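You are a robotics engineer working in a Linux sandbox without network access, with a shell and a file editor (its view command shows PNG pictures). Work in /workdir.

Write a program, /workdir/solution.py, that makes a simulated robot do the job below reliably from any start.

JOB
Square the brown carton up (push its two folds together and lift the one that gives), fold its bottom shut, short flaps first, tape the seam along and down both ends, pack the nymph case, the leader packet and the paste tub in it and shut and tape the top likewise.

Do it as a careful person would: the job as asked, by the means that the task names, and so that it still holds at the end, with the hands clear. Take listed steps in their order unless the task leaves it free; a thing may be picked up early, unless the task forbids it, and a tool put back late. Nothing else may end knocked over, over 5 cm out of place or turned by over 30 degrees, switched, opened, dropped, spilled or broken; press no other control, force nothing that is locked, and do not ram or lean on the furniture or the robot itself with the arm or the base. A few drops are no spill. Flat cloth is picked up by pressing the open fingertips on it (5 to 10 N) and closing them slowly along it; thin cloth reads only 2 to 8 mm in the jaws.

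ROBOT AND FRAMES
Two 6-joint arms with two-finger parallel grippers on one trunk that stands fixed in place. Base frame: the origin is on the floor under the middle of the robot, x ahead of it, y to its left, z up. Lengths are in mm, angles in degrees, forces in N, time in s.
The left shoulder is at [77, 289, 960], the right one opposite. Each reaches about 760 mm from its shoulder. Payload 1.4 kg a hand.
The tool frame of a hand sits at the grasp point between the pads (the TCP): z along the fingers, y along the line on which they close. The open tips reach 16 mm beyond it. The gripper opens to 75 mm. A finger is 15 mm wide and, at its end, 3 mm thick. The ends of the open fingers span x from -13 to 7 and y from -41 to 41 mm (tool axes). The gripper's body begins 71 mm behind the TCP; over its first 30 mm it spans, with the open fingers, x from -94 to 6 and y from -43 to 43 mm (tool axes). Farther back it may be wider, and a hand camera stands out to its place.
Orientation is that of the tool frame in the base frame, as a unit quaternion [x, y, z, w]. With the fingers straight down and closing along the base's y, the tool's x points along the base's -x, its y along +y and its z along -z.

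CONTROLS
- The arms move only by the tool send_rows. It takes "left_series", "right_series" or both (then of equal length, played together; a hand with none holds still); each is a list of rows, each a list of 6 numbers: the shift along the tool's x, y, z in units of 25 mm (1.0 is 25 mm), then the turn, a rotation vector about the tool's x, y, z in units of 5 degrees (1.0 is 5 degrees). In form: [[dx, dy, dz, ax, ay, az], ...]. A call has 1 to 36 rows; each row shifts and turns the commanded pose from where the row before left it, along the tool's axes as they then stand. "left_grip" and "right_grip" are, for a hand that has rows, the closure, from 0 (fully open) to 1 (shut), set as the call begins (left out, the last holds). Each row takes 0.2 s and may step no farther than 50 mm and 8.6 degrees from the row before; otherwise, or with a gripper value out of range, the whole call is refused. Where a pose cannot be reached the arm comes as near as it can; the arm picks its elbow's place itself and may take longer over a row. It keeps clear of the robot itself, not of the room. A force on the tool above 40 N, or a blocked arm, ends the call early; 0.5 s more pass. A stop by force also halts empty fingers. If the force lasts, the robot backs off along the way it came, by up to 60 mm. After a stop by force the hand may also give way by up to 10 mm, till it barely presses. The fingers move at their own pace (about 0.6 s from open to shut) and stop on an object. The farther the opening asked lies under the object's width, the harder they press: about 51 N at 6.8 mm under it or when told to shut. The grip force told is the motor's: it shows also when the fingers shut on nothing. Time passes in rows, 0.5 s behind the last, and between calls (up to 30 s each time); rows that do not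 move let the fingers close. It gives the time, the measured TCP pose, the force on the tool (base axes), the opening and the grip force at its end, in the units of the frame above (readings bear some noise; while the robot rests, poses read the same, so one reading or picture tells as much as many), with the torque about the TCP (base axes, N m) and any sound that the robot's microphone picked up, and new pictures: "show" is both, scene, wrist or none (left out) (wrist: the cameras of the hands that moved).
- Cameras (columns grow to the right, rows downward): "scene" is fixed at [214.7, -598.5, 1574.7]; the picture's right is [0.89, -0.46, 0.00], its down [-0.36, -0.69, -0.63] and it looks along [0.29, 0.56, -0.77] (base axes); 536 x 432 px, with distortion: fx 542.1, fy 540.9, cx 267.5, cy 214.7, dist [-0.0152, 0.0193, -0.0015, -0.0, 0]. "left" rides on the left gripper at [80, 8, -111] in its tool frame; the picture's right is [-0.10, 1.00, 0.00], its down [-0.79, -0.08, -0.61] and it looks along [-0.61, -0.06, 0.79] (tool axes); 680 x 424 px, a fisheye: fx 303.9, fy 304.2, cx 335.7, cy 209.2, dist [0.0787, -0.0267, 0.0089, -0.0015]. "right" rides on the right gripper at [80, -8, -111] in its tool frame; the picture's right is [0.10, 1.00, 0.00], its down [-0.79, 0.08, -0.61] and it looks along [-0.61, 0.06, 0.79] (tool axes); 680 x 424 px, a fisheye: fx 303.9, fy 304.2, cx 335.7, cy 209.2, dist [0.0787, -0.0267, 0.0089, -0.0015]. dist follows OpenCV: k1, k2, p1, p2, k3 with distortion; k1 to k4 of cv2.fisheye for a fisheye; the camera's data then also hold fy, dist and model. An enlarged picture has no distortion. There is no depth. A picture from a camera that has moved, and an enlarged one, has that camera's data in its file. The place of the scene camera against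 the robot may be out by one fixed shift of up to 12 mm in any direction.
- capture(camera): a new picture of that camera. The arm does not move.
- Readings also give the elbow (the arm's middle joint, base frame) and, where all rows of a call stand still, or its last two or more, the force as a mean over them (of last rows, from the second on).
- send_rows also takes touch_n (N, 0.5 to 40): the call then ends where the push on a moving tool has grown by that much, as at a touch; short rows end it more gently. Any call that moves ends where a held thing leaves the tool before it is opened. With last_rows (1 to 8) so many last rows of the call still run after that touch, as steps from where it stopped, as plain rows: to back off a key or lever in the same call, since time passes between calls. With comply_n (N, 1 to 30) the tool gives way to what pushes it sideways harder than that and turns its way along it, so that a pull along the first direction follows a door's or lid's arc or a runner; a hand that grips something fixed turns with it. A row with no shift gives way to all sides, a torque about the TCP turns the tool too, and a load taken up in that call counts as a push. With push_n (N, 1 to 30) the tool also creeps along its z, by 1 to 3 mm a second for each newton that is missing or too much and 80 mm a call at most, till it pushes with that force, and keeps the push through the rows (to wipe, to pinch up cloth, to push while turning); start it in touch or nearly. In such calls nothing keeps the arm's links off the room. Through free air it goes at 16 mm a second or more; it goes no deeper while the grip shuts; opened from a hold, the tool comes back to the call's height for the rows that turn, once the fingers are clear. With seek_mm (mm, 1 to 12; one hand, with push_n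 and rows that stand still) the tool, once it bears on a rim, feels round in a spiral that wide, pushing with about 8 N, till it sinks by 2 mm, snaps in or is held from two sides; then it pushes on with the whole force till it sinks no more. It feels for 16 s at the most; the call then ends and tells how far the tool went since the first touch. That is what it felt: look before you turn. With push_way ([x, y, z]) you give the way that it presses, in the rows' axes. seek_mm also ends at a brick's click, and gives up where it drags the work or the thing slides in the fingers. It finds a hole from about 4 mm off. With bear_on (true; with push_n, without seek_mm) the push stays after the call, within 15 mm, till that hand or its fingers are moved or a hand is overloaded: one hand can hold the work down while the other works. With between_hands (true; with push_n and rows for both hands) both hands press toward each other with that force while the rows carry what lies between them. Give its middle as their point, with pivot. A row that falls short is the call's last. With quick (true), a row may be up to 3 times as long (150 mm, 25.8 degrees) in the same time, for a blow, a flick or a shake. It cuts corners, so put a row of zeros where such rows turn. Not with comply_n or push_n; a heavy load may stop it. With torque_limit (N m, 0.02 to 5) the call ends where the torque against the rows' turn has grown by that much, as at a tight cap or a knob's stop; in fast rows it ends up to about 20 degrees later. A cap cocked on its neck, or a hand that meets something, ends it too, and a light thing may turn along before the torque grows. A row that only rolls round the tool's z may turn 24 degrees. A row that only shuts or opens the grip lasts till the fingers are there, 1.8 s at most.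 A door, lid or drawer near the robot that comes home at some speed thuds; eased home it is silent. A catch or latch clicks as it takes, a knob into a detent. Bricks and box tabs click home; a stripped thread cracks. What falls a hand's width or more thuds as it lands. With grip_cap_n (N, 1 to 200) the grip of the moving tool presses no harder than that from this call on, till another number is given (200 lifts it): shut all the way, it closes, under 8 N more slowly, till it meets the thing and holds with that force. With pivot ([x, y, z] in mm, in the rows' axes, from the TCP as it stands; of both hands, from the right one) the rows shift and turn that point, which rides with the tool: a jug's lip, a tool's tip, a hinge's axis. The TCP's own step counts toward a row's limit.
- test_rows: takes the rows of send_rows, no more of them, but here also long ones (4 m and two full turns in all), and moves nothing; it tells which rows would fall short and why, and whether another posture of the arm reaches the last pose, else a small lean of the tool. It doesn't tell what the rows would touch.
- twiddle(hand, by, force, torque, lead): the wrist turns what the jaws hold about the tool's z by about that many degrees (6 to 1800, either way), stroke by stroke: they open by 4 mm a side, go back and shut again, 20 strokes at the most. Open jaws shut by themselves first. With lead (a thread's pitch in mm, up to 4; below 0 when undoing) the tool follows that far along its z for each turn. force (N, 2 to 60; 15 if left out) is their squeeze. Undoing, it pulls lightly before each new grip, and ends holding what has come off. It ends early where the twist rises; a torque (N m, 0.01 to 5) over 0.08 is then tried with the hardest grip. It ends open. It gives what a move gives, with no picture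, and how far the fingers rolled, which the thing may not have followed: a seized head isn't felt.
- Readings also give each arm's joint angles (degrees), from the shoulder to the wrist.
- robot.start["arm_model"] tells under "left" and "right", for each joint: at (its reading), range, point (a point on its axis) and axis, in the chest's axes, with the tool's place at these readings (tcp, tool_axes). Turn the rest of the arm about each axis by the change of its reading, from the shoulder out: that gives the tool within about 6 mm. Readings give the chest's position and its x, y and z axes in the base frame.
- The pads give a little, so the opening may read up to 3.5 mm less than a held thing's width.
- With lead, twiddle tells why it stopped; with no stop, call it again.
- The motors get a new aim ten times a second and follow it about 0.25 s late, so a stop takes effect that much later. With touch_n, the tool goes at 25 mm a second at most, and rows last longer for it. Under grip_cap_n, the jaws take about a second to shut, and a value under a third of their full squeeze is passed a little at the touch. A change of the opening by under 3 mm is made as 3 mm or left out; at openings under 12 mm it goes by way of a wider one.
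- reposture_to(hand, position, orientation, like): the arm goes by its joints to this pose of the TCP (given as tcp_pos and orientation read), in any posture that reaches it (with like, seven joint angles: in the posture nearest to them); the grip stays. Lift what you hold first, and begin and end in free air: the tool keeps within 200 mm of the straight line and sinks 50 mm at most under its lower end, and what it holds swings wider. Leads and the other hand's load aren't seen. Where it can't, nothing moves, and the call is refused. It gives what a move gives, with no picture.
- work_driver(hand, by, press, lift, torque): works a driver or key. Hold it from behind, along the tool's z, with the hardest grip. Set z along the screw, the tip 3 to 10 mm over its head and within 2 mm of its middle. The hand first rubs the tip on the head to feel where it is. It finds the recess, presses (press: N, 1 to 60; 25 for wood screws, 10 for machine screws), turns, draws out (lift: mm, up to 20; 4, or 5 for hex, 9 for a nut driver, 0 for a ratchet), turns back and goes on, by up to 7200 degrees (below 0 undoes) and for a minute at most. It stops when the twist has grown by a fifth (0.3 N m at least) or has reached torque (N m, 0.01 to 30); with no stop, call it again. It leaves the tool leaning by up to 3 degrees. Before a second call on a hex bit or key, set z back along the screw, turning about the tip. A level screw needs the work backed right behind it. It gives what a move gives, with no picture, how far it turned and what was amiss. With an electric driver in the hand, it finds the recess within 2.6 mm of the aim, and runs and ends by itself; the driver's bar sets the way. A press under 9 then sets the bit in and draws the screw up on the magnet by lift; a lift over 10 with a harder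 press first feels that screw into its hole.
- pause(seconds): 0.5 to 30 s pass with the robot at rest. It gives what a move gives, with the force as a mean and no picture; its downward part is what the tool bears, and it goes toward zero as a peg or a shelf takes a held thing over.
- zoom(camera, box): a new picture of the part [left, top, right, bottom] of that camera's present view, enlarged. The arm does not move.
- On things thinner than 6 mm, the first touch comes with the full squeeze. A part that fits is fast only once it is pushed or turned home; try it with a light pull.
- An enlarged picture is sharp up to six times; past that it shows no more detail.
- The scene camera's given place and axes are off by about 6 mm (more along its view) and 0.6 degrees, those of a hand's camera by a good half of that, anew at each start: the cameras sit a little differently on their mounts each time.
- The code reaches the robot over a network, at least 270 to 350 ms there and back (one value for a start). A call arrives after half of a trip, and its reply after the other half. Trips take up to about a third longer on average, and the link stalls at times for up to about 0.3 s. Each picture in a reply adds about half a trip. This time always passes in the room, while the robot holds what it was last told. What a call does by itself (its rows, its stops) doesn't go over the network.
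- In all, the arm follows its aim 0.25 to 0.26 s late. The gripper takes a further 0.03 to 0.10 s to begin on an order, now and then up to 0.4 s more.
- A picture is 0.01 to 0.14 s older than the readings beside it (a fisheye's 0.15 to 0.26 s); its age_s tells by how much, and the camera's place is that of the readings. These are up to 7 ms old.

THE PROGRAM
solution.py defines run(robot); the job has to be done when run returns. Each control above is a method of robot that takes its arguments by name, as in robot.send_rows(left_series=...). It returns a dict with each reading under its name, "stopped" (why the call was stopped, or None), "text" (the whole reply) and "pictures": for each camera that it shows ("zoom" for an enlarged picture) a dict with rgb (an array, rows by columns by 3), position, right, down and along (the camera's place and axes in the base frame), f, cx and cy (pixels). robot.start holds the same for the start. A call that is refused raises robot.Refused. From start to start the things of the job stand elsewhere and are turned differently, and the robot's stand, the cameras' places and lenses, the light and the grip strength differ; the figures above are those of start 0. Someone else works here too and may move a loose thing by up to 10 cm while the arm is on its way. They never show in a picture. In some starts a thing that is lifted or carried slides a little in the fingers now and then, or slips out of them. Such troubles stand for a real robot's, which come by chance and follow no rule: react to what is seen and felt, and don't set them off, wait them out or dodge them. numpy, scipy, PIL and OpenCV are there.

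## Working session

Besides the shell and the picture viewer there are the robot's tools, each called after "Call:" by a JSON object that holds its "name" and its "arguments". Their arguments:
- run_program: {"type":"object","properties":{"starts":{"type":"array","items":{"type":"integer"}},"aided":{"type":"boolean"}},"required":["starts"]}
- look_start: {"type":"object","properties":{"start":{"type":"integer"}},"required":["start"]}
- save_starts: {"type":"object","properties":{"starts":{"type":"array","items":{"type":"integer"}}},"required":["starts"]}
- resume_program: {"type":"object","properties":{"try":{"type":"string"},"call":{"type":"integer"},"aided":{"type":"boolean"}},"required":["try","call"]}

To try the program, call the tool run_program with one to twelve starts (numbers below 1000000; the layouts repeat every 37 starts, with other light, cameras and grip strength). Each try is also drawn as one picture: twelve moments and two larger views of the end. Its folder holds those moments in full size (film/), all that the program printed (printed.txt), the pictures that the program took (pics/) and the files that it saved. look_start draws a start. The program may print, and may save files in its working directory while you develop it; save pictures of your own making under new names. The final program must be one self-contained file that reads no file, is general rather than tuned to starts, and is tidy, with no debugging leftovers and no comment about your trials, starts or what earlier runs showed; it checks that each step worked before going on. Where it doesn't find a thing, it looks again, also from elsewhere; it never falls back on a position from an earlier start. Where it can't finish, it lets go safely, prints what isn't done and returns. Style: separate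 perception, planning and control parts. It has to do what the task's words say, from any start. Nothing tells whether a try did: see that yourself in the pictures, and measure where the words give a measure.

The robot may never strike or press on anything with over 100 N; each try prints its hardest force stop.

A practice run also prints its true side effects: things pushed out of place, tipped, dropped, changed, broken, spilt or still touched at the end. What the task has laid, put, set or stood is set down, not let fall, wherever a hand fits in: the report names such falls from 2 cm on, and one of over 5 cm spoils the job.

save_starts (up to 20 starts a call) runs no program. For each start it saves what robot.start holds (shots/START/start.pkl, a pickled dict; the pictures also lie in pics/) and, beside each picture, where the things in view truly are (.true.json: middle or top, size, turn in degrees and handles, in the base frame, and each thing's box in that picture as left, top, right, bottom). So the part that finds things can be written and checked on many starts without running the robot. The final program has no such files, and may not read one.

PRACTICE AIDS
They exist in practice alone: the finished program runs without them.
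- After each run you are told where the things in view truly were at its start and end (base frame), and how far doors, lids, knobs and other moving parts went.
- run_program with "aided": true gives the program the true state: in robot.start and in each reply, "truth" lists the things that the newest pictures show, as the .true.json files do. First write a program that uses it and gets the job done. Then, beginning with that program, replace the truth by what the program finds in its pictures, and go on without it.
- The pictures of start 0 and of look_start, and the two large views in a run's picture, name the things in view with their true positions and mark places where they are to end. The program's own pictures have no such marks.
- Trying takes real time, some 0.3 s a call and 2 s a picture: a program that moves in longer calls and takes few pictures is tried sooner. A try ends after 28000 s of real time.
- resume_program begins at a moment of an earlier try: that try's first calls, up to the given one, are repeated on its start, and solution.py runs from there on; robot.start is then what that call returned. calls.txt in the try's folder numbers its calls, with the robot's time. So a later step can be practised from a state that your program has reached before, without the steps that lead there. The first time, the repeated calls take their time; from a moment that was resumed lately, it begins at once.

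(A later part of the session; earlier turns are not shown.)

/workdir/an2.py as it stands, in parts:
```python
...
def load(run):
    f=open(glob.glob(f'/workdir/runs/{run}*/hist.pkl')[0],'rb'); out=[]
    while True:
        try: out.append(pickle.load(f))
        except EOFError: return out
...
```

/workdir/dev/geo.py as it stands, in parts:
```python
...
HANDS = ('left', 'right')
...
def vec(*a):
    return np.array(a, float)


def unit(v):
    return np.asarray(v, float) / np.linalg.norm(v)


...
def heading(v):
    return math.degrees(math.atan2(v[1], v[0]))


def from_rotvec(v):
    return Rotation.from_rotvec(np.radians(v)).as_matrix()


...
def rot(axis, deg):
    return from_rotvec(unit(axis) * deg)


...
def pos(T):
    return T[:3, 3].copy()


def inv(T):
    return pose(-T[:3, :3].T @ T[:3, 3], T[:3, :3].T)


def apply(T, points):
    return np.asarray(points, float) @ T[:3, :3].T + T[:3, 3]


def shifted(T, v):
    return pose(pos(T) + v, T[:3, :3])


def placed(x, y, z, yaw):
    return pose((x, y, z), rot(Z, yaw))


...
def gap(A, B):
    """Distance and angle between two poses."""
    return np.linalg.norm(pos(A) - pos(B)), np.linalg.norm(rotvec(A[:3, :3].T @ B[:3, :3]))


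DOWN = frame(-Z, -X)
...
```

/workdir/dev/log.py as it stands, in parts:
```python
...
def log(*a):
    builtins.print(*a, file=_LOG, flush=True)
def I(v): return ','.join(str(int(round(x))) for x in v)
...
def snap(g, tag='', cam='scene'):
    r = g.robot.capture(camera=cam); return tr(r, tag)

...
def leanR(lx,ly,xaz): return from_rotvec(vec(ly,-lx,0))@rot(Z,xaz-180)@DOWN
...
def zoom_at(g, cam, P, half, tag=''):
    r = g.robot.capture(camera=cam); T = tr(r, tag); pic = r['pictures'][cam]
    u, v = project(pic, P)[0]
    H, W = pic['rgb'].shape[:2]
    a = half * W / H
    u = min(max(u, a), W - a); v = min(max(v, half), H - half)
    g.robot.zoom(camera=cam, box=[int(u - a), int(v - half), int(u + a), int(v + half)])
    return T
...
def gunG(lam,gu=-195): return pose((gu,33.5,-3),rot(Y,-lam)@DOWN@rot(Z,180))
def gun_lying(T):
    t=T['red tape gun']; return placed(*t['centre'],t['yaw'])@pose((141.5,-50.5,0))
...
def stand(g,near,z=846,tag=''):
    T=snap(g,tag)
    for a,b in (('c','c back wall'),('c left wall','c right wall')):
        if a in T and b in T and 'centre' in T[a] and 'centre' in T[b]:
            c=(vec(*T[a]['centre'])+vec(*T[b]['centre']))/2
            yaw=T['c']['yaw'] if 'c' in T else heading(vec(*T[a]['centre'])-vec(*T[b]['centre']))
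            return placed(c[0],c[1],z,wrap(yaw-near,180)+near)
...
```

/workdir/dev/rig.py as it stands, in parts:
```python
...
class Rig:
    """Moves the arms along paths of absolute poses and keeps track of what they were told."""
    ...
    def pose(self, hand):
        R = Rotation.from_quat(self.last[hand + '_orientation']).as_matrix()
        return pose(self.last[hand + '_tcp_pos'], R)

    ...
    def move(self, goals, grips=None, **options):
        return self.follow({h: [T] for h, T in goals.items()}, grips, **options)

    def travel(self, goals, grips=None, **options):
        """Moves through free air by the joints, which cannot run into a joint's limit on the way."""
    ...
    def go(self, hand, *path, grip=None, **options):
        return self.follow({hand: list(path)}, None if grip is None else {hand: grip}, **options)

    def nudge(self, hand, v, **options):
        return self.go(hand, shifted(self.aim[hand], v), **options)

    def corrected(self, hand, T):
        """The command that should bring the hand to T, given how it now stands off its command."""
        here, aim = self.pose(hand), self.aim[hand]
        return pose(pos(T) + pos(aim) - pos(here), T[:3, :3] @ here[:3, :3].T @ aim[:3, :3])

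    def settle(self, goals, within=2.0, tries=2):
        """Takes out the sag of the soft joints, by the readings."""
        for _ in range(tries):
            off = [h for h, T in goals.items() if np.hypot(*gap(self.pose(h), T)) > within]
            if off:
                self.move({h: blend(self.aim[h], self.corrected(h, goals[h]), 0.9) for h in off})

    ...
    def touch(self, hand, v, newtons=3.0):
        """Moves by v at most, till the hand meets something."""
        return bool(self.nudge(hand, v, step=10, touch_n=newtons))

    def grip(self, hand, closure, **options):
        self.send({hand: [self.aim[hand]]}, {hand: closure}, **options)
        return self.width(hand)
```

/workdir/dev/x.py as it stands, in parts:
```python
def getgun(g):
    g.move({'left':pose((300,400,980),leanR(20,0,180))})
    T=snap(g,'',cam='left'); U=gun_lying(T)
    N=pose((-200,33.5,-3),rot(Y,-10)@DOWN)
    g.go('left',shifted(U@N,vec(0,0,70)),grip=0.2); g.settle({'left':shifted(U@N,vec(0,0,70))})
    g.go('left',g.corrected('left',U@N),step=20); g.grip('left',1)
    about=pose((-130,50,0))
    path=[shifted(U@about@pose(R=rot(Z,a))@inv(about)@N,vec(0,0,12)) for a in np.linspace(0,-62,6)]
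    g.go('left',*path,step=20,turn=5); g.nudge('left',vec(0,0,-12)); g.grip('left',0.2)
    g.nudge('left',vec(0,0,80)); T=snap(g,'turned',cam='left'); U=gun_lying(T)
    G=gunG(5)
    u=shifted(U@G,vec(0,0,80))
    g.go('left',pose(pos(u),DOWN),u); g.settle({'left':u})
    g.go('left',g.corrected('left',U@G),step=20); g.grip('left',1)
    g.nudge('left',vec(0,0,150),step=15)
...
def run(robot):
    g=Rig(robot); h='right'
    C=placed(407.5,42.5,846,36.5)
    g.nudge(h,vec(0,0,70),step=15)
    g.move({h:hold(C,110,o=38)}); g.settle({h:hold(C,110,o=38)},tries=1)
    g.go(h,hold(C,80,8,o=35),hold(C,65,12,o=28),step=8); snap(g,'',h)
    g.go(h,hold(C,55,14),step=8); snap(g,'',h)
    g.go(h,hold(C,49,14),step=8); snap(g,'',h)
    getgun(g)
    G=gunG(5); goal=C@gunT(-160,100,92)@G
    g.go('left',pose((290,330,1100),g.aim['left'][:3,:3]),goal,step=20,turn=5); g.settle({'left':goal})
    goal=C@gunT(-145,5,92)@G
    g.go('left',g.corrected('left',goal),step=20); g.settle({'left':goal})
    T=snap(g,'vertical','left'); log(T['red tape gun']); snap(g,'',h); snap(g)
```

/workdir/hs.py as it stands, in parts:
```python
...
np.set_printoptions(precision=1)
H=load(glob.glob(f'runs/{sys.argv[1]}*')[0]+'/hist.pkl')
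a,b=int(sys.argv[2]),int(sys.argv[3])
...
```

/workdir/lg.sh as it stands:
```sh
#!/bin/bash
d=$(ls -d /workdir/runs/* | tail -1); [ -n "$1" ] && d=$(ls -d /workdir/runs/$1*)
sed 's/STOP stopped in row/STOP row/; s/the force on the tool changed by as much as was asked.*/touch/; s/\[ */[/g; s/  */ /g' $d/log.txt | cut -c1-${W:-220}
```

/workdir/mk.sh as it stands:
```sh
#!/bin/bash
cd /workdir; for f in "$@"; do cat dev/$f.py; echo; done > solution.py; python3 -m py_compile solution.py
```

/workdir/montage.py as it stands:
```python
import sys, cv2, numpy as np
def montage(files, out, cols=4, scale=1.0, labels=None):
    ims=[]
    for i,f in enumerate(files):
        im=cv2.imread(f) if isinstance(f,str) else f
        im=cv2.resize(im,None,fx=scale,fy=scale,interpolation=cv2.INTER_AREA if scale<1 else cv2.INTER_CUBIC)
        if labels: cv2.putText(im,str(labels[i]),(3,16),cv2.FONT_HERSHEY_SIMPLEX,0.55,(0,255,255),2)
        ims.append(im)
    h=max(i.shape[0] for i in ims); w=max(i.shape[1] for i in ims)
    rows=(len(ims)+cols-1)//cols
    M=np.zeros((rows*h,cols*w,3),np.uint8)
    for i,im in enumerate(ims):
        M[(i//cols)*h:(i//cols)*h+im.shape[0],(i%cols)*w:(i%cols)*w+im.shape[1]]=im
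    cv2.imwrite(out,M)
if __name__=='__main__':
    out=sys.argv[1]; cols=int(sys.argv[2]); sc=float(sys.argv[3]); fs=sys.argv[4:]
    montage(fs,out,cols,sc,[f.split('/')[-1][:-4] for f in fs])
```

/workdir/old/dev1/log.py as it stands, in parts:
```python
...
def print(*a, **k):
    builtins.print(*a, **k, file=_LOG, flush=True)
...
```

```bash
cd /workdir; cat > res.py <<'E'
import sys,glob,pickle,numpy as np
d=glob.glob(f'runs/{sys.argv[1]}*')[0]; t=float([l for l in open(d+'/calls.txt') if l.split()[0]==sys.argv[2]][0].split()[1])
f=open(d+'/hist.pkl','rb'); last=None
try:
    while True:
        e=pickle.load(f)
        if e['r']['clock']<=t+0.06: last=e
except EOFError: pass
open('dev/resume.py','w').write('AIM='+repr({h:T.tolist() for h,T in last['aim'].items()})+'\ndef resumed(robot):\n    g=Rig(robot); g.aim={h:np.array(T) for h,T in AIM.items()}; log("resume gap",[I(gap(g.aim[h],g.pose(h))) for h in HANDS]); return g\n')
print(d,t,last['r']['clock'])
E
python3 res.py 034 182
python3 - <<'E'
s=open('dev/x.py').read()
s=s.replace("g=Rig(robot);","g=resumed(robot);").replace("T=snap(g,'',cam='left'); U=gun_lying(T)\n    N","U=placed(454,415,759,0)@pose((141.5,-50.5,0))\n    N")
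s=s.replace("log(T['red tape gun'])","log(T.get('red tape gun'))")
open('dev/x.py','w').write(s)
E
./mk.sh geo log rig resume x
```

```text
runs/034_start20 331.8 331.5
```

Call:
{"name": "resume_program", "arguments": {"try": "034_start20", "call": 182, "aided": true}}

```text
start 20: the program ran to its end; ended at 387 s after 34 calls; force stops 0; side effects: swap carton front bottom is still touched; swap gun is still touched; swap carton back bottom is still touched; picture: runs/036_start20/film.png
truly, at the start (base frame, mm): brown carton middle [435.0, 180.0, 732.0], turned -90.0 degrees; nymph case middle [571.0, -183.0, 743.0], turned -118.0 degrees; brown carton inside top [395.0, 180.0, 803.0], turned -90.0 degrees; leader packet middle [448.0, -245.0, 744.0], turned -86.0 degrees; paste tub middle [355.0, -228.0, 746.0], turned 38.0 degrees; spool nut middle [460.0, -555.0, 775.0], turned -90.0 degrees; reel spool middle [460.0, -555.0, 759.0], turned -130.0 degrees; reel frame middle [466.0, -555.0, 754.0], turned -90.0 degrees; scrap tray middle [460.0, -355.0, 741.0], turned -87.0 degrees; brown carton front bottom flap middle [354.0, 180.0, 732.0], turned to 0.0 degrees (shut 90.0, open 0.0); brown carton left bottom flap middle [358.0, 210.0, 738.0], turned to 0.0 degrees (shut 90.0, open 0.0); brown carton back bottom flap middle [354.0, 40.0, 741.0], turned to 0.0 degrees (shut 90.0, open 0.0); brown carton right bottom flap middle [358.0, 10.0, 734.0], turned to -0.0 degrees (shut 90.0, open 0.0); brown carton left wall middle [435.0, 210.0, 738.0], turned to 2.0 degrees (shut 90.0, open 0.0); brown carton back wall middle [435.0, 40.0, 741.0], turned to 178.0 degrees (shut 90.0, open 0.0); brown carton right wall middle [435.0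, 10.0, 734.0], turned to 2.0 degrees (shut 90.0, open 0.0)
truly, at the end (base frame, mm): brown carton middle [377.0, 74.0, 846.0], turned -143.0 degrees; nymph case middle [571.0, -183.0, 743.0], turned -118.0 degrees; brown carton inside top [420.0, 16.0, 885.0], turned -143.0 degrees; leader packet middle [448.0, -245.0, 744.0], turned -86.0 degrees; paste tub middle [355.0, -228.0, 746.0], turned 38.0 degrees; brown carton front bottom flap middle [399.0, 45.0, 891.0], turned to 90.5 degrees (shut 90.0, open 0.0); brown carton left bottom flap middle [474.0, 57.0, 886.0], turned to 92.3 degrees (shut 90.0, open 0.0); red tape gun middle [233.0, -77.0, 966.0], turned 60.0 degrees; brown carton back bottom flap middle [445.0, -11.0, 896.0], turned to 81.7 degrees (shut 90.0, open 0.0); brown carton left wall middle [502.0, 79.0, 846.0], turned to 90.9 degrees (shut 90.0, open 0.0); brown carton right bottom flap middle [368.0, -23.0, 885.0], turned to 93.8 degrees (shut 90.0, open 0.0); brown carton back wall middle [466.0, -39.0, 845.0], turned to 89.1 degrees (shut 90.0, open 0.0); brown carton front top flap middle [375.0, 76.0, 765.0], turned to -3.1 degrees (shut 90.0, open 0.0); brown carton right wall middle [340.0, -45.0, 846.0], turned to 90.9 degrees (shut 90.0, open 0.0); brown carton left top flap middle [501.0, 79.0, 768.0], turned to 1.1 degrees (shut 90.0, open 0.0); brown carton back top flap middle [461.0, -33.0, 765.0], turned to 11.9 degrees (shut 90.0, open 0.0)
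truly, parts that move: brown carton front bottom flap turns from 90 (shut) to 0 (open) degrees: 0 at the start, 0 to 90.5 on the way, 90.5 at the end; brown carton left bottom flap turns from 90 (shut) to 0 (open) degrees: 0 at the start, 0 to 92.4 on the way, 92.3 at the end; brown carton back bottom flap turns from 90 (shut) to 0 (open) degrees: 0 at the start, 0 to 81.7 on the way, 81.7 at the end; brown carton right bottom flap turns from 90 (shut) to 0 (open) degrees: -0 at the start, -0 to 93.9 on the way, 93.8 at the end; brown carton left wall turns from 90 (shut) to 0 (open) degrees: 2 at the start, 2 to 92 on the way, 90.9 at the end; brown carton back wall turns from 90 (shut) to 0 (open) degrees: 178 at the start, 88 to 178 on the way, 89.1 at the end; brown carton right wall turns from 90 (shut) to 0 (open) degrees: 2 at the start, 2 to 92 on the way, 90.9 at the end; brown carton front top flap turns from 90 (shut) to 0 (open) degrees: 0.8 at the start, -4 to 0.8 on the way, -3.1 at the end
```

```bash
cd /workdir; W=330 ./lg.sh; ls runs/036*/pics | grep png | tail -3
```

```text
resume gap ['3,1', '27,6']
#1 t334 r 394,65,961 d2,0,1 r1,0,0 F1,0,-1 w0 m33 
#2 t335 r 427,102,982 d7,3,9 r2,-2,0 F-3,-1,0 w0 m23 
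#3 t336 r 416,96,972 d2,0,6 r1,0,-1 F-4,-3,0 w0 m21 
#4 t339 r 419,83,918 d-3,8,18 r4,1,0 F-5,0,7 w0 m30 
 T walls 91/91/89 | b l/r/f/b 92/94/74/73 | t l/r/f/b 1/-0/0/8 | c=373,79,846 y-143 t90
#5 t341 r 420,79,913 d-7,15,29 r7,2,0 F-2,4,12 w0 m30 
 T walls 91/91/89 | b l/r/f/b 92/94/79/77 | t l/r/f/b 1/-0/-3/11 | c=376,75,846 y-143 t90
#6 t342 r 420,79,910 d-7,16,32 r8,3,0 F-3,2,14 w0 m31 
 T walls 91/91/89 | b l/r/f/b 92/94/85/80 | t l/r/f/b 1/-0/-3/11 | c=376,75,846 y-143 t90
#7 t344 l 298,395,978 d-2,-5,-2 r-2,1,0 F0,0,1 w0 m30 
#8 t346 l 393,394,824 d-3,-4,-2 r-1,1,-1 F-2,-2,0 w60 m52 
#9 t347 l 397,397,824 d-1,-4,-4 r-1,1,-2 F1,2,-1 w60 m53 
#10 t348 l 397,399,826 d0,-3,-4 r-1,1,-1 F2,0,0 w60 m53 
#11 t350 l 393,398,759 d-3,-3,-1 r-1,1,-1 F-1,0,1 w60 m61 
#12 t351 l 395,399,759 d0,-2,-1 r-1,0,-1 F1,0,3 w22 m61 
#13 t355 l 422,465,766 d3,-4,-2 r-1,0,1 F-1,-2,0 w22 m33 
#14 t356 l 419,463,759 d1,-5,3 r-2,0,1 F-2,-1,11 w22 m33 
#15 t358 l 420,462,760 d2,-6,4 r-2,0,1 F0,1,0 w60 m33 
#16 t360 l 424,468,831 d6,-1,-5 r-1,-1,0 F1,1,-1 w60 m33 
 T turned walls 91/91/89 | b l/r/f/b 92/94/90/81 | t l/r/f/b 1/-/-3/11 | c=376,75,846 y-143 t90 | gun=462,422,759 y-62 t0
#17 t366 l 420,459,831 d-2,-2,-5 r0,2,-3 F2,1,-1 w60 m32 
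#18 t367 l 422,462,835 d-2,-1,-5 r0,1,-1 F2,1,-1 w60 m30 
#19 t368 l 422,461,760 d-2,-1,-1 r0,1,0 F0,-1,1 w60 m31 
#20 t370 l 423,462,760 d-1,-1,-1 r0,1,-1 F1,1,3 w22 m31 
#21 t372 l 425,467,900 d1,4,-11 r1,2,0 F2,1,-6 w22 m23 
#22 t376 l 328,373,1039 d1,7,-10 r1,2,-1 F0,1,-5 w22 m-0 left hand ouoint 4 at its end (1 is at the shoulder); short by 19.0 mm and 0.0 degrees)
#23 t380 l 256,-28,1111 d1,13,-29 r5,3,1 F-1,2,-5 w22 m52 
#24 t382 l 253,-49,1122 d1,12,-28 r5,3,0 F-1,2,-3 w22 m52 left hand ou(row 2: the arm would meet the other arm; short by 15.0 mm and 5.0 degrees)
#25 t384 l 266,-72,1068 d7,10,-5 r0,2,3 F-2,5,1 w22 m35 
#26 t384 l 264,-72,1061 d10,8,8 r-4,1,4 F-2,8,1 w22 m34 
#27 t386 l 256,-71,1034 d5,8,-4 r-1,1,2 F0,1,-4 w22 m34 
 T vertical walls 91/91/89 | b l/r/f/b 92/94/90/82 | t l/r/f/b -/-/-/12 | c=377,74,846 y-143 t91 | gun=233,-77,966 y60 t88
{'name': 'red tape gun', 'centre': [233.0, -77.0, 966.0], 'size': [307.0, 125.0, 58.0], 'yaw': 60.0, 'tilt': 88, 'foot_top_z': [807.0, 1126.0], 'handles': [[243.0, -75.0, 1061.0]]}
 T walls 91/91/89 | b l/r/f/b 92/94/90/82 | t l/r/f/b -/-/-/12 | c=377,74,846 y-143 t90 | gun=233,-77,966 y60 t88
 T walls 91/91/89 | b l/r/f/b 92/94/90/82 | t l/r/f/b 1/-/-3/12 | c=377,74,846 y-143 t90 | gun=233,-77,966 y60 t88
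256_left.png
257_right.png
258_scene.png
```

```bash
cd /workdir; python3 montage.py view/m.png 2 1.0 runs/036*/pics/256_left.png runs/036*/pics/257_right.png runs/036*/pics/258_scene.png runs/036*/film/*11* ; ls runs/036*/film
```

```text
00_331s.png
01_331s.png
02_332s.png
03_332s.png
04_350s.png
05_350s.png
06_368s.png
07_368s.png
08_387s.png
09_387s.png
10_387s.png
11_387s.png
```

View /workdir/view/m.png

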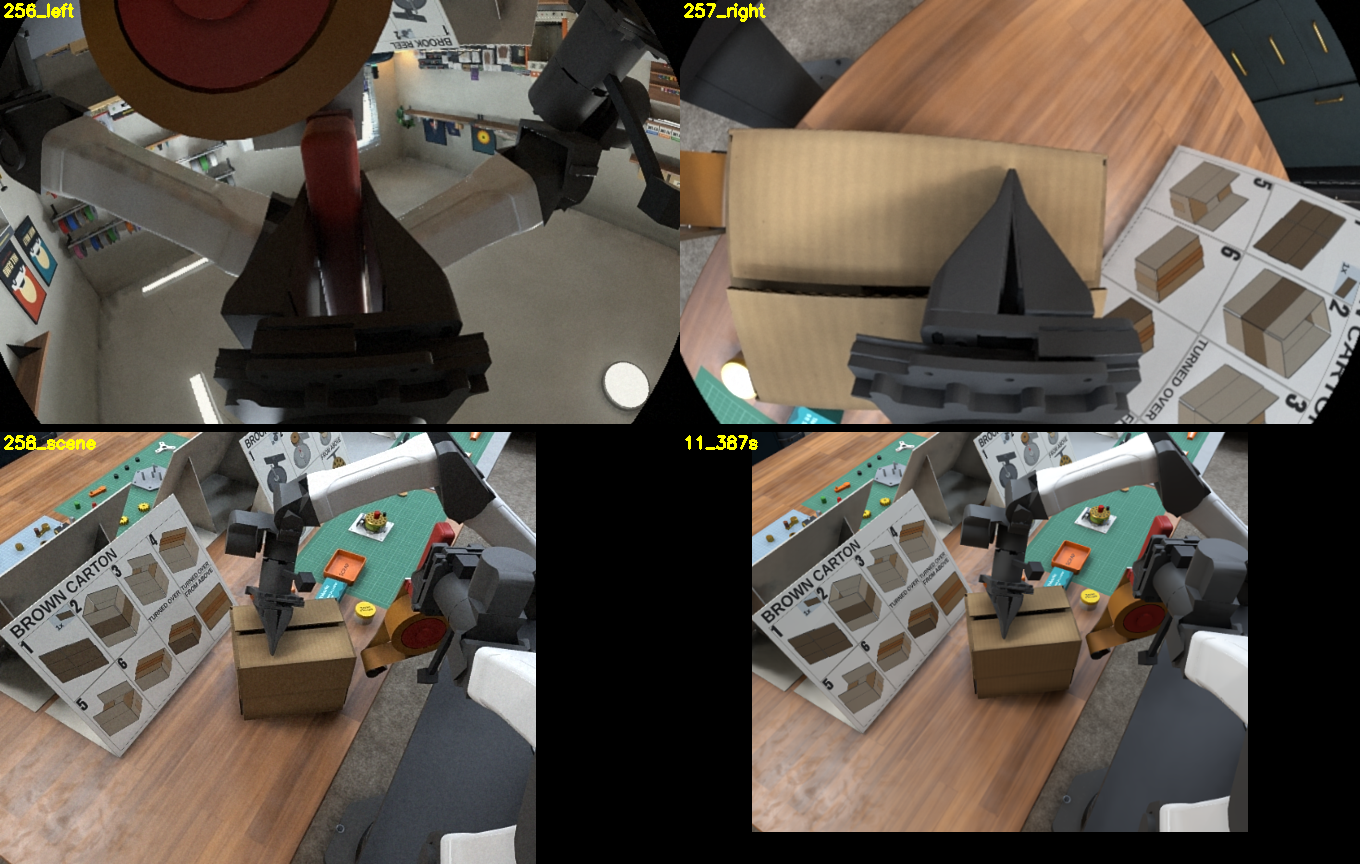

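```bash
cd /workdir; tail -2 runs/036_start20/calls.txt; python3 res.py 036 216; cat >> dev/log.py <<'E'
def getgun(g,U=None):
    g.move({'left':pose((300,400,980),leanR(20,0,180))})
    U=placed(454,415,759,0)@pose((141.5,-50.5,0))
    N=pose((-200,33.5,-3),rot(Y,-10)@DOWN)
    g.go('left',shifted(U@N,vec(0,0,70)),grip=0.2); g.settle({'left':shifted(U@N,vec(0,0,70))})
    g.go('left',g.corrected('left',U@N),step=20); g.grip('left',1)
    about=pose((-130,50,0))
    path=[shifted(U@about@pose(R=rot(Z,a))@inv(about)@N,vec(0,0,12)) for a in np.linspace(0,-62,6)]
    g.go('left',*path,step=20,turn=5); g.nudge('left',vec(0,0,-12)); g.grip('left',0.2)
    g.nudge('left',vec(0,0,80)); T=snap(g,'turned',cam='left'); U=gun_lying(T)
    G=gunG(5)
    u=shifted(U@G,vec(0,0,80))
    g.go('left',pose(pos(u),DOWN),u); g.settle({'left':u})
    g.go('left',g.corrected('left',U@G),step=20); g.grip('left',1)
    g.nudge('left',vec(0,0,150),step=15)
def gun_true(g,T):
    """gun pose from the truth's centre and handle, rolled as the hand reads"""
    U=g.pose('left')@inv(gunG(5)); t=T.get('red tape gun')
    if t is None: return U
    a=unit(apply(U,(-235.5,33.5,0))-apply(U,(-141.5,50.5,0))); b=unit(vec(*t['handles'][0])-vec(*t['centre']))
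    R=from_rotvec(np.degrees(np.cross(a,b)))@U[:3,:3]
    return pose(vec(*t['centre'])-R@vec(-141.5,50.5,0),R)
E
cat > dev/x.py <<'E'
def run(robot):
    g=resumed(robot); h='right'
    C=placed(421,17,846,37); cx,cy=C[:3,0],C[:3,1]
    def look(tag,zoom=True):
        T=snap(g,tag,'left'); U=inv(C)@gun_true(g,T); V=inv(C)@g.pose('left')@inv(gunG(5))
        log('  roller',I(pos(U)),'read',I(pos(V)),'al',round(heading((-U[0,0],-U[2,0]))),'w',U[:3,2].round(2).tolist())
        if zoom: zoom_at(g,'scene',apply(C,(-100,0,30)),45); snap(g,'',h)
    look('a',0)
    g.nudge(h,cy*40,step=10)
    C=stand(g,36); log(pos(C)); cx,cy=C[:3,0],C[:3,1]
    look('b',0)
    g.nudge('left',vec(0,0,20)); g.touch('left',cx*60,5); look('touch')
    g.nudge('left',cx*8+Z*25,step=8); look('up')
    g.nudge('left',Z*25,step=8); look('up')
E
./mk.sh geo log rig resume x
```

```text
215 386.2 s capture
216 386.7 s capture
runs/036_start20 386.7 385.5
```

Call:
{"name": "resume_program", "arguments": {"try": "036_start20", "call": 216, "aided": true}}

```text
start 20: the program ran to its end; ended at 403 s after 20 calls; force stops 0; side effects: swap carton front bottom is still touched; swap gun is still touched; swap carton back bottom is still touched; picture: runs/037_start20/film.png
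truly, at the start (base frame, mm): brown carton middle [435.0, 180.0, 732.0], turned -90.0 degrees; nymph case middle [571.0, -183.0, 743.0], turned -118.0 degrees; brown carton inside top [395.0, 180.0, 803.0], turned -90.0 degrees; leader packet middle [448.0, -245.0, 744.0], turned -86.0 degrees; paste tub middle [355.0, -228.0, 746.0], turned 38.0 degrees; spool nut middle [460.0, -555.0, 775.0], turned -90.0 degrees; reel spool middle [460.0, -555.0, 759.0], turned -130.0 degrees; reel frame middle [466.0, -555.0, 754.0], turned -90.0 degrees; scrap tray middle [460.0, -355.0, 741.0], turned -87.0 degrees; brown carton front bottom flap middle [354.0, 180.0, 732.0], turned to 0.0 degrees (shut 90.0, open 0.0); brown carton left bottom flap middle [358.0, 210.0, 738.0], turned to 0.0 degrees (shut 90.0, open 0.0); brown carton back bottom flap middle [354.0, 40.0, 741.0], turned to 0.0 degrees (shut 90.0, open 0.0); brown carton right bottom flap middle [358.0, 10.0, 734.0], turned to -0.0 degrees (shut 90.0, open 0.0); brown carton left wall middle [435.0, 210.0, 738.0], turned to 2.0 degrees (shut 90.0, open 0.0); brown carton back wall middle [435.0, 40.0, 741.0], turned to 178.0 degrees (shut 90.0, open 0.0); brown carton right wall middle [435.0, 10.0, 734.0], turned to 2.0 degrees (shut 90.0, open 0.0)
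truly, at the end (base frame, mm): brown carton middle [359.0, 98.0, 843.0], turned -143.0 degrees; nymph case middle [571.0, -183.0, 743.0], turned -118.0 degrees; brown carton inside top [402.0, 41.0, 884.0], turned -143.0 degrees; leader packet middle [448.0, -245.0, 744.0], turned -86.0 degrees; paste tub middle [355.0, -228.0, 746.0], turned 38.0 degrees; brown carton front bottom flap middle [380.0, 70.0, 889.0], turned to 90.5 degrees (shut 90.0, open 0.0); brown carton left bottom flap middle [456.0, 82.0, 885.0], turned to 92.3 degrees (shut 90.0, open 0.0); red tape gun middle [267.0, -51.0, 1033.0], turned 147.0 degrees; brown carton back bottom flap middle [426.0, 14.0, 896.0], turned to 81.8 degrees (shut 90.0, open 0.0); brown carton left wall middle [485.0, 103.0, 845.0], turned to 90.9 degrees (shut 90.0, open 0.0); brown carton right bottom flap middle [350.0, 3.0, 884.0], turned to 93.8 degrees (shut 90.0, open 0.0); brown carton back wall middle [448.0, -15.0, 846.0], turned to 89.1 degrees (shut 90.0, open 0.0); brown carton front top flap middle [367.0, 87.0, 764.0], turned to 17.8 degrees (shut 90.0, open 0.0); brown carton right wall middle [323.0, -20.0, 845.0], turned to 90.9 degrees (shut 90.0, open 0.0); brown carton left top flap middle [485.0, 101.0, 767.0], turned to 1.1 degrees (shut 90.0, open 0.0); brown carton back top flap middle [450.0, -18.0, 765.0], turned to -1.9 degrees (shut 90.0, open 0.0)
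truly, parts that move: brown carton front bottom flap turns from 90 (shut) to 0 (open) degrees: 0 at the start, 0 to 90.5 on the way, 90.5 at the end; brown carton left bottom flap turns from 90 (shut) to 0 (open) degrees: 0 at the start, 0 to 92.4 on the way, 92.3 at the end; brown carton back bottom flap turns from 90 (shut) to 0 (open) degrees: 0 at the start, 0 to 81.8 on the way, 81.8 at the end; brown carton right bottom flap turns from 90 (shut) to 0 (open) degrees: -0 at the start, -0 to 93.9 on the way, 93.8 at the end; brown carton left wall turns from 90 (shut) to 0 (open) degrees: 2 at the start, 2 to 92 on the way, 90.9 at the end; brown carton back wall turns from 90 (shut) to 0 (open) degrees: 178 at the start, 88 to 178 on the way, 89.1 at the end; brown carton right wall turns from 90 (shut) to 0 (open) degrees: 2 at the start, 2 to 92 on the way, 90.9 at the end; brown carton front top flap turns from 90 (shut) to 0 (open) degrees: 0.8 at the start, -3.8 to 17.8 on the way, 17.8 at the end
```

```bash
cd /workdir; W=200 ./lg.sh; python3 montage.py view/m.png 3 0.8 $(ls runs/037*/pics/*zoom*.png runs/037*/pics/*right.png)
```

```text
resume gap ['20,4', '34,8']
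 T a walls 91/91/89 | b l/r/f/b 92/94/90/82 | t l/r/f/b 1/-0/-3/- | c=376,74,846 y-143 t90 | gun=232,-77,964 y59 t88
 roller -146,41,-19 read -140,53,-17 al 95 w [0.06, 1.0, 0.04]
#1 t389 r 400,105,906 d-4,10,28 r7,2,1 F1,-2,15 w0 m32 
 T walls 91/91/89 | b l/r/f/b 92/94/90/82 | t l/r/f/b 1/-0/17/- | c=359,97,843 y-143 t89 | gun=232,-77,963 y60 t88
[403.5 40.5 846. ]
 T b walls 91/91/89 | b l/r/f/b 92/94/90/82 | t l/r/f/b 1/-0/17/- | c=359,97,843 y-143 t89 | gun=232,-77,963 y60 t88
 roller -146,11,-20 read -140,24,-19 al 95 w [0.06, 1.0, 0.04]
#2 t391 l 250,-68,1031 d-1,11,-27 r4,3,0 F0,1,-7 w22 m37 
#3 t394 l 287,-40,1034 d-11,3,-24 r1,7,-2 F-2,-4,-3 w22 m36 
 T touch walls 91/91/89 | b l/r/f/b 92/94/90/82 | t l/r/f/b 1/-0/18/- | c=359,97,843 y-143 t89 | gun=262,-51,980 y120 t87
 roller -117,15,-7 read -107,28,-6 al 90 w [0.1, 0.99, 0.06]
 T walls 91/91/89 | b l/r/f/b 92/94/90/82 | t l/r/f/b 1/-0/18/- | c=359,97,843 y-143 t89 | gun=262,-51,980 y120 t87
 T walls 91/91/89 | b l/r/f/b 92/94/90/82 | t l/r/f/b 1/-/18/-2 | c=359,97,843 y-143 t89 | gun=262,-51,980 y120 t87
#4 t397 l 292,-38,1060 d-13,0,-22 r0,7,-2 F-4,-4,-5 w22 m41 heard: rip
 T up walls 91/91/89 | b l/r/f/b 92/94/90/82 | t l/r/f/b 1/-/18/-2 | c=359,97,843 y-143 t89 | gun=266,-51,1006 y145 t88
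 roller -116,11,18 read -106,24,20 al 89 w [0.11, 0.99, 0.04]
 T walls 91/91/89 | b l/r/f/b 92/94/90/82 | t l/r/f/b 1/-/18/-2 | c=359,97,843 y-143 t89 | gun=266,-51,1006 y145 t88
 T walls 91/91/89 | b l/r/f/b 92/94/90/82 | t l/r/f/b 1/-/18/-2 | c=359,98,843 y-143 t89 | gun=266,-51,1006 y145 t88
#5 t401 l 294,-38,1086 d-11,0,-22 r0,7,-2 F-3,-3,-5 w22 m46 heard: rip
 T up walls 91/91/89 | b l/r/f/b 92/94/90/82 | t l/r/f/b 1/-/18/-2 | c=359,98,843 y-143 t89 | gun=267,-51,1032 y147 t88
 roller -117,9,43 read -105,22,45 al 89 w [0.1, 0.99, 0.04]
 T walls 91/91/89 | b l/r/f/b 92/94/90/82 | t l/r/f/b 1/-/18/-2 | c=359,98,843 y-143 t89 | gun=267,-51,1032 y147 t88
 T walls 91/91/89 | b l/r/f/b 92/94/90/82 | t l/r/f/b 1/-/18/-2 | c=359,98,843 y-143 t89 | gun=267,-51,1033 y147 t88
```

View /workdir/view/m.png

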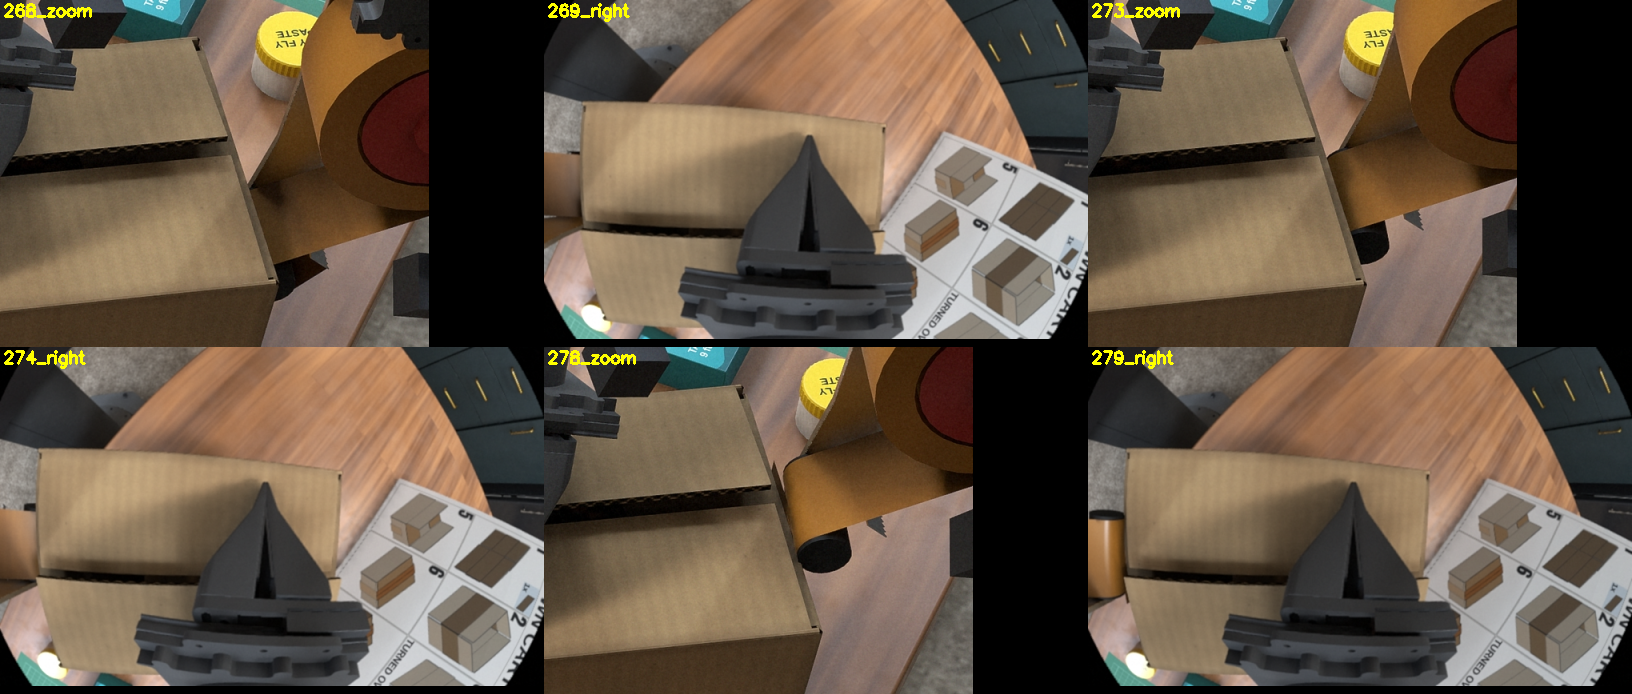

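```bash
cd /workdir; tail -1 runs/037_start20/calls.txt; python3 res.py 037 236; cat > dev/x.py <<'E'
def run(robot):
    g=resumed(robot); h='right'
    C=placed(403.5,40.5,846,37); cx,cy=C[:3,0],C[:3,1]
    def look(tag,zoom=True,at=-60):
        T=snap(g,tag,'left'); U=inv(C)@gun_true(g,T); V=inv(C)@g.pose('left')@inv(gunG(5))
        log('  roller',I(pos(U)),'read',I(pos(V)),'al',round(heading((-U[0,0],-U[2,0]))),'w',U[:3,2].round(2).tolist())
        if zoom: zoom_at(g,'scene',apply(C,(at,0,30)),70)
    def pitch(d):
        P=g.aim['left']@inv(gunG(5)); g.go('left',P@pose(R=rot(Z,d))@gunG(5),step=10,turn=3)
    g.nudge('left',Z*18-cy*6,step=8); look('edge',0)
    g.nudge('left',cx*14+Z*3,step=8); look('on')
    g.nudge('left',-Z*18+cx*6,step=8); look('press',0)
    g.nudge('left',cx*30,step=8); look('along')
    g.nudge(h,Z*50,step=12); g.nudge(h,Z*30-cy*120,step=25); look('let go')
    g.travel({h:pose((300,-330,1000),leanR(15,15,180))})
    look('free')
E
./mk.sh geo log rig resume x
```

```text
236 402.4 s capture
runs/037_start20 402.4 400.9
```

Call:
{"name": "resume_program", "arguments": {"try": "037_start20", "call": 236, "aided": true}}

```text
start 20: the program ran to its end; ended at 419 s after 21 calls; force stops 0; side effects: swap gun is still touched; picture: runs/038_start20/film.png
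truly, at the start (base frame, mm): brown carton middle [435.0, 180.0, 732.0], turned -90.0 degrees; nymph case middle [571.0, -183.0, 743.0], turned -118.0 degrees; brown carton inside top [395.0, 180.0, 803.0], turned -90.0 degrees; leader packet middle [448.0, -245.0, 744.0], turned -86.0 degrees; paste tub middle [355.0, -228.0, 746.0], turned 38.0 degrees; spool nut middle [460.0, -555.0, 775.0], turned -90.0 degrees; reel spool middle [460.0, -555.0, 759.0], turned -130.0 degrees; reel frame middle [466.0, -555.0, 754.0], turned -90.0 degrees; scrap tray middle [460.0, -355.0, 741.0], turned -87.0 degrees; brown carton front bottom flap middle [354.0, 180.0, 732.0], turned to 0.0 degrees (shut 90.0, open 0.0); brown carton left bottom flap middle [358.0, 210.0, 738.0], turned to 0.0 degrees (shut 90.0, open 0.0); brown carton back bottom flap middle [354.0, 40.0, 741.0], turned to 0.0 degrees (shut 90.0, open 0.0); brown carton right bottom flap middle [358.0, 10.0, 734.0], turned to -0.0 degrees (shut 90.0, open 0.0); brown carton left wall middle [435.0, 210.0, 738.0], turned to 2.0 degrees (shut 90.0, open 0.0); brown carton back wall middle [435.0, 40.0, 741.0], turned to 178.0 degrees (shut 90.0, open 0.0); brown carton right wall middle [435.0, 10.0, 734.0], turned to 2.0 degrees (shut 90.0, open 0.0)
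truly, at the end (base frame, mm): brown carton middle [366.0, 89.0, 845.0], turned -143.0 degrees; nymph case middle [571.0, -183.0, 743.0], turned -118.0 degrees; brown carton inside top [409.0, 32.0, 886.0], turned -143.0 degrees; leader packet middle [448.0, -245.0, 744.0], turned -86.0 degrees; paste tub middle [355.0, -228.0, 746.0], turned 38.0 degrees; red tape gun middle [333.0, -18.0, 1048.0], turned 27.0 degrees; brown carton back bottom flap middle [433.0, 5.0, 895.0], turned to 84.7 degrees (shut 90.0, open 0.0); brown carton back wall middle [455.0, -23.0, 846.0], turned to 88.9 degrees (shut 90.0, open 0.0); brown carton left bottom flap middle [463.0, 73.0, 886.0], turned to 92.2 degrees (shut 90.0, open 0.0); brown carton right bottom flap middle [357.0, -6.0, 885.0], turned to 93.7 degrees (shut 90.0, open 0.0); brown carton front bottom flap middle [387.0, 61.0, 895.0], turned to 84.9 degrees (shut 90.0, open 0.0); brown carton left wall middle [491.0, 94.0, 846.0], turned to 91.1 degrees (shut 90.0, open 0.0); brown carton right wall middle [329.0, -29.0, 846.0], turned to 91.1 degrees (shut 90.0, open 0.0); brown carton back top flap middle [455.0, -23.0, 765.0], turned to 1.8 degrees (shut 90.0, open 0.0); brown carton left top flap middle [491.0, 94.0, 769.0], turned to 1.1 degrees (shut 90.0, open 0.0); brown carton right top flap middle [329.0, -29.0, 769.0], turned to -0.0 degrees (shut 90.0, open 0.0)
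truly, parts that move: brown carton front bottom flap turns from 90 (shut) to 0 (open) degrees: 0 at the start, 0 to 90.5 on the way, 84.9 at the end; brown carton left bottom flap turns from 90 (shut) to 0 (open) degrees: 0 at the start, 0 to 92.3 on the way, 92.2 at the end; brown carton back bottom flap turns from 90 (shut) to 0 (open) degrees: 0 at the start, 0 to 88 on the way, 84.7 at the end; brown carton right bottom flap turns from 90 (shut) to 0 (open) degrees: -0 at the start, -0 to 93.8 on the way, 93.7 at the end; brown carton left wall turns from 90 (shut) to 0 (open) degrees: 2 at the start, 2 to 91.1 on the way, 91.1 at the end; brown carton back wall turns from 90 (shut) to 0 (open) degrees: 178 at the start, 88.9 to 178 on the way, 88.9 at the end; brown carton right wall turns from 90 (shut) to 0 (open) degrees: 2 at the start, 2 to 91.1 on the way, 91.1 at the end; brown carton front top flap turns from 90 (shut) to 0 (open) degrees: -3 at the start, -3 to 18.2 on the way, 10.6 at the end
```

```bash
cd /workdir; W=200 ./lg.sh; python3 montage.py view/m.png 2 1.0 $(ls runs/038*/pics/*zoom*.png)
```

```text
resume gap ['24,7', '30,7']
#1 t404 l 300,-38,1105 d-8,4,-21 r1,5,-2 F-3,2,-5 w22 m50 
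 T edge walls 91/91/89 | b l/r/f/b 92/94/90/82 | t l/r/f/b 1/-0/18/- | c=359,98,843 y-143 t89 | gun=277,-50,1051 y86 t88
 roller -101,3,65 read -92,17,65 al 92 w [0.09, 1.0, 0.03]
#2 t406 l 320,-25,1106 d0,9,-22 r2,3,1 F-3,1,-6 w22 m51 
 T on walls 91/91/89 | b l/r/f/b 92/94/90/82 | t l/r/f/b 1/-0/18/- | c=359,98,843 y-143 t89 | gun=299,-35,1051 y64 t88
 roller -70,6,67 read -61,18,69 al 93 w [0.05, 1.0, 0.04]
 T walls 91/91/89 | b l/r/f/b 92/94/90/82 | t l/r/f/b 1/-0/18/- | c=359,98,843 y-143 t89 | gun=299,-35,1051 y65 t88
#3 t408 l 325,-22,1098 d1,8,-13 r2,2,0 F-1,0,0 w22 m47 
 T press walls 91/91/89 | b l/r/f/b 92/94/90/88 | t l/r/f/b 1/-/18/-2 | c=359,98,843 y-143 t89 | gun=307,-33,1044 y43 t89
 roller -59,-2,61 read -53,12,60 al 95 w [0.06, 1.0, 0.01]
#4 t410 l 350,-5,1098 d1,7,-13 r1,2,1 F-2,1,-2 w22 m48 
 T along walls 91/91/89 | b l/r/f/b 92/94/90/88 | t l/r/f/b 1/-/18/-2 | c=359,98,843 y-143 t89 | gun=331,-17,1043 y39 t90
 roller -32,-4,59 read -24,10,60 al 94 w [0.05, 1.0, 0.01]
 T walls 91/91/89 | b l/r/f/b 92/94/90/88 | t l/r/f/b 1/-/18/-2 | c=359,98,843 y-143 t89 | gun=332,-17,1043 y39 t90
#5 t414 r 406,96,933 d2,0,5 r1,0,0 F-4,-2,0 w0 m25 
#6 t415 r 487,0,960 d11,1,2 r1,-3,-1 F-3,-1,-1 w0 m-6 
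 T let go walls 91/91/89 | b l/r/f/b 92/94/85/85 | t l/r/f/b 1/-/11/2 | c=366,89,845 y-143 t90 | gun=333,-18,1048 y28 t91
 roller -29,-9,65 read -23,5,64 al 95 w [0.06, 1.0, -0.0]
 T walls 91/91/89 | b l/r/f/b 92/94/85/85 | t l/r/f/b 1/-/11/2 | c=366,89,845 y-143 t90 | gun=333,-18,1048 y28 t91
#7 t418 r 484,-41,978 d4,-1,1 r1,-1,-1 F2,0,-1 w0 m-3 right hand ooint 4 at its end (1 is at the shoulder); short by 10.0 mm and 1.0 degrees)
 T free walls 91/91/89 | b l/r/f/b 92/94/85/85 | t l/r/f/b 1/-0/11/- | c=366,89,845 y-143 t90 | gun=333,-18,1048 y27 t91
 roller -29,-9,66 read -23,4,64 al 95 w [0.06, 1.0, -0.0]
 T walls 91/91/89 | b l/r/f/b 92/94/85/85 | t l/r/f/b 1/-0/11/- | c=366,89,845 y-143 t90 | gun=333,-18,1048 y27 t91
```

View /workdir/view/m.png

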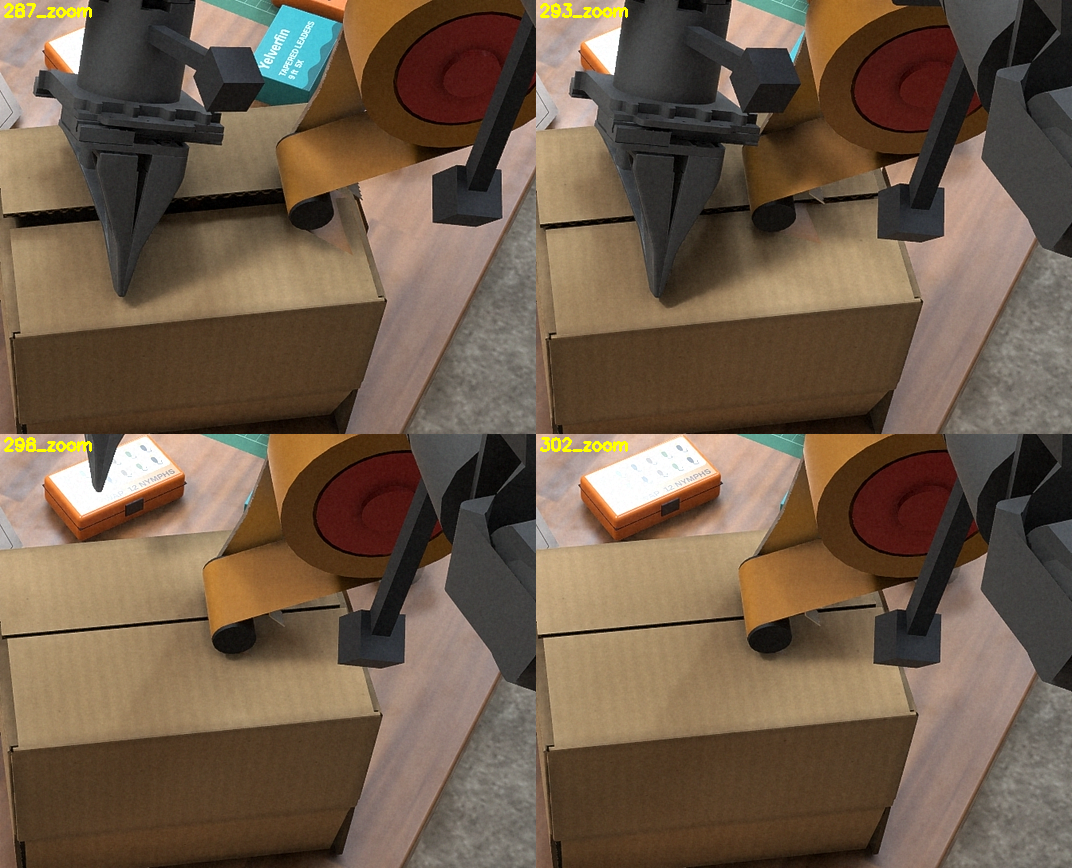

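```bash
cd /workdir; cat > dev/x.py <<'E'
def run(robot):
    g=resumed(robot); h='right'
    C=placed(403.5,40.5,846,37); cx,cy=C[:3,0],C[:3,1]
    def look(tag,zoom=True,at=-60):
        T=snap(g,tag,'left'); U=inv(C)@gun_true(g,T); V=inv(C)@g.pose('left')@inv(gunG(5))
        log('  roller',I(pos(U)),'read',I(pos(V)),'al',round(heading((-U[0,0],-U[2,0]))),'w',U[:3,2].round(2).tolist())
        if zoom: 
            g.robot.zoom(camera='scene',box=[270,130,420,250])
    g.nudge('left',Z*12-cy*6-cx*6,step=8); look('edge',0)
    g.nudge('left',Z*6-cx*2,step=8); look('edge',0)
    g.nudge('left',Z*3+cx*3,step=8); look('edge',1)
    g.nudge('left',-Z*12,step=8); look('press',0)
    g.nudge('left',-Z*12,step=8); look('press',0)
    g.nudge('left',cx*12,step=8); look('along',0)
    g.nudge('left',cx*15,step=8); look('along',1)
    g.nudge('left',cx*30,step=8); look('along',1)
E
./mk.sh geo log rig resume x
```

```text
(no output)
```

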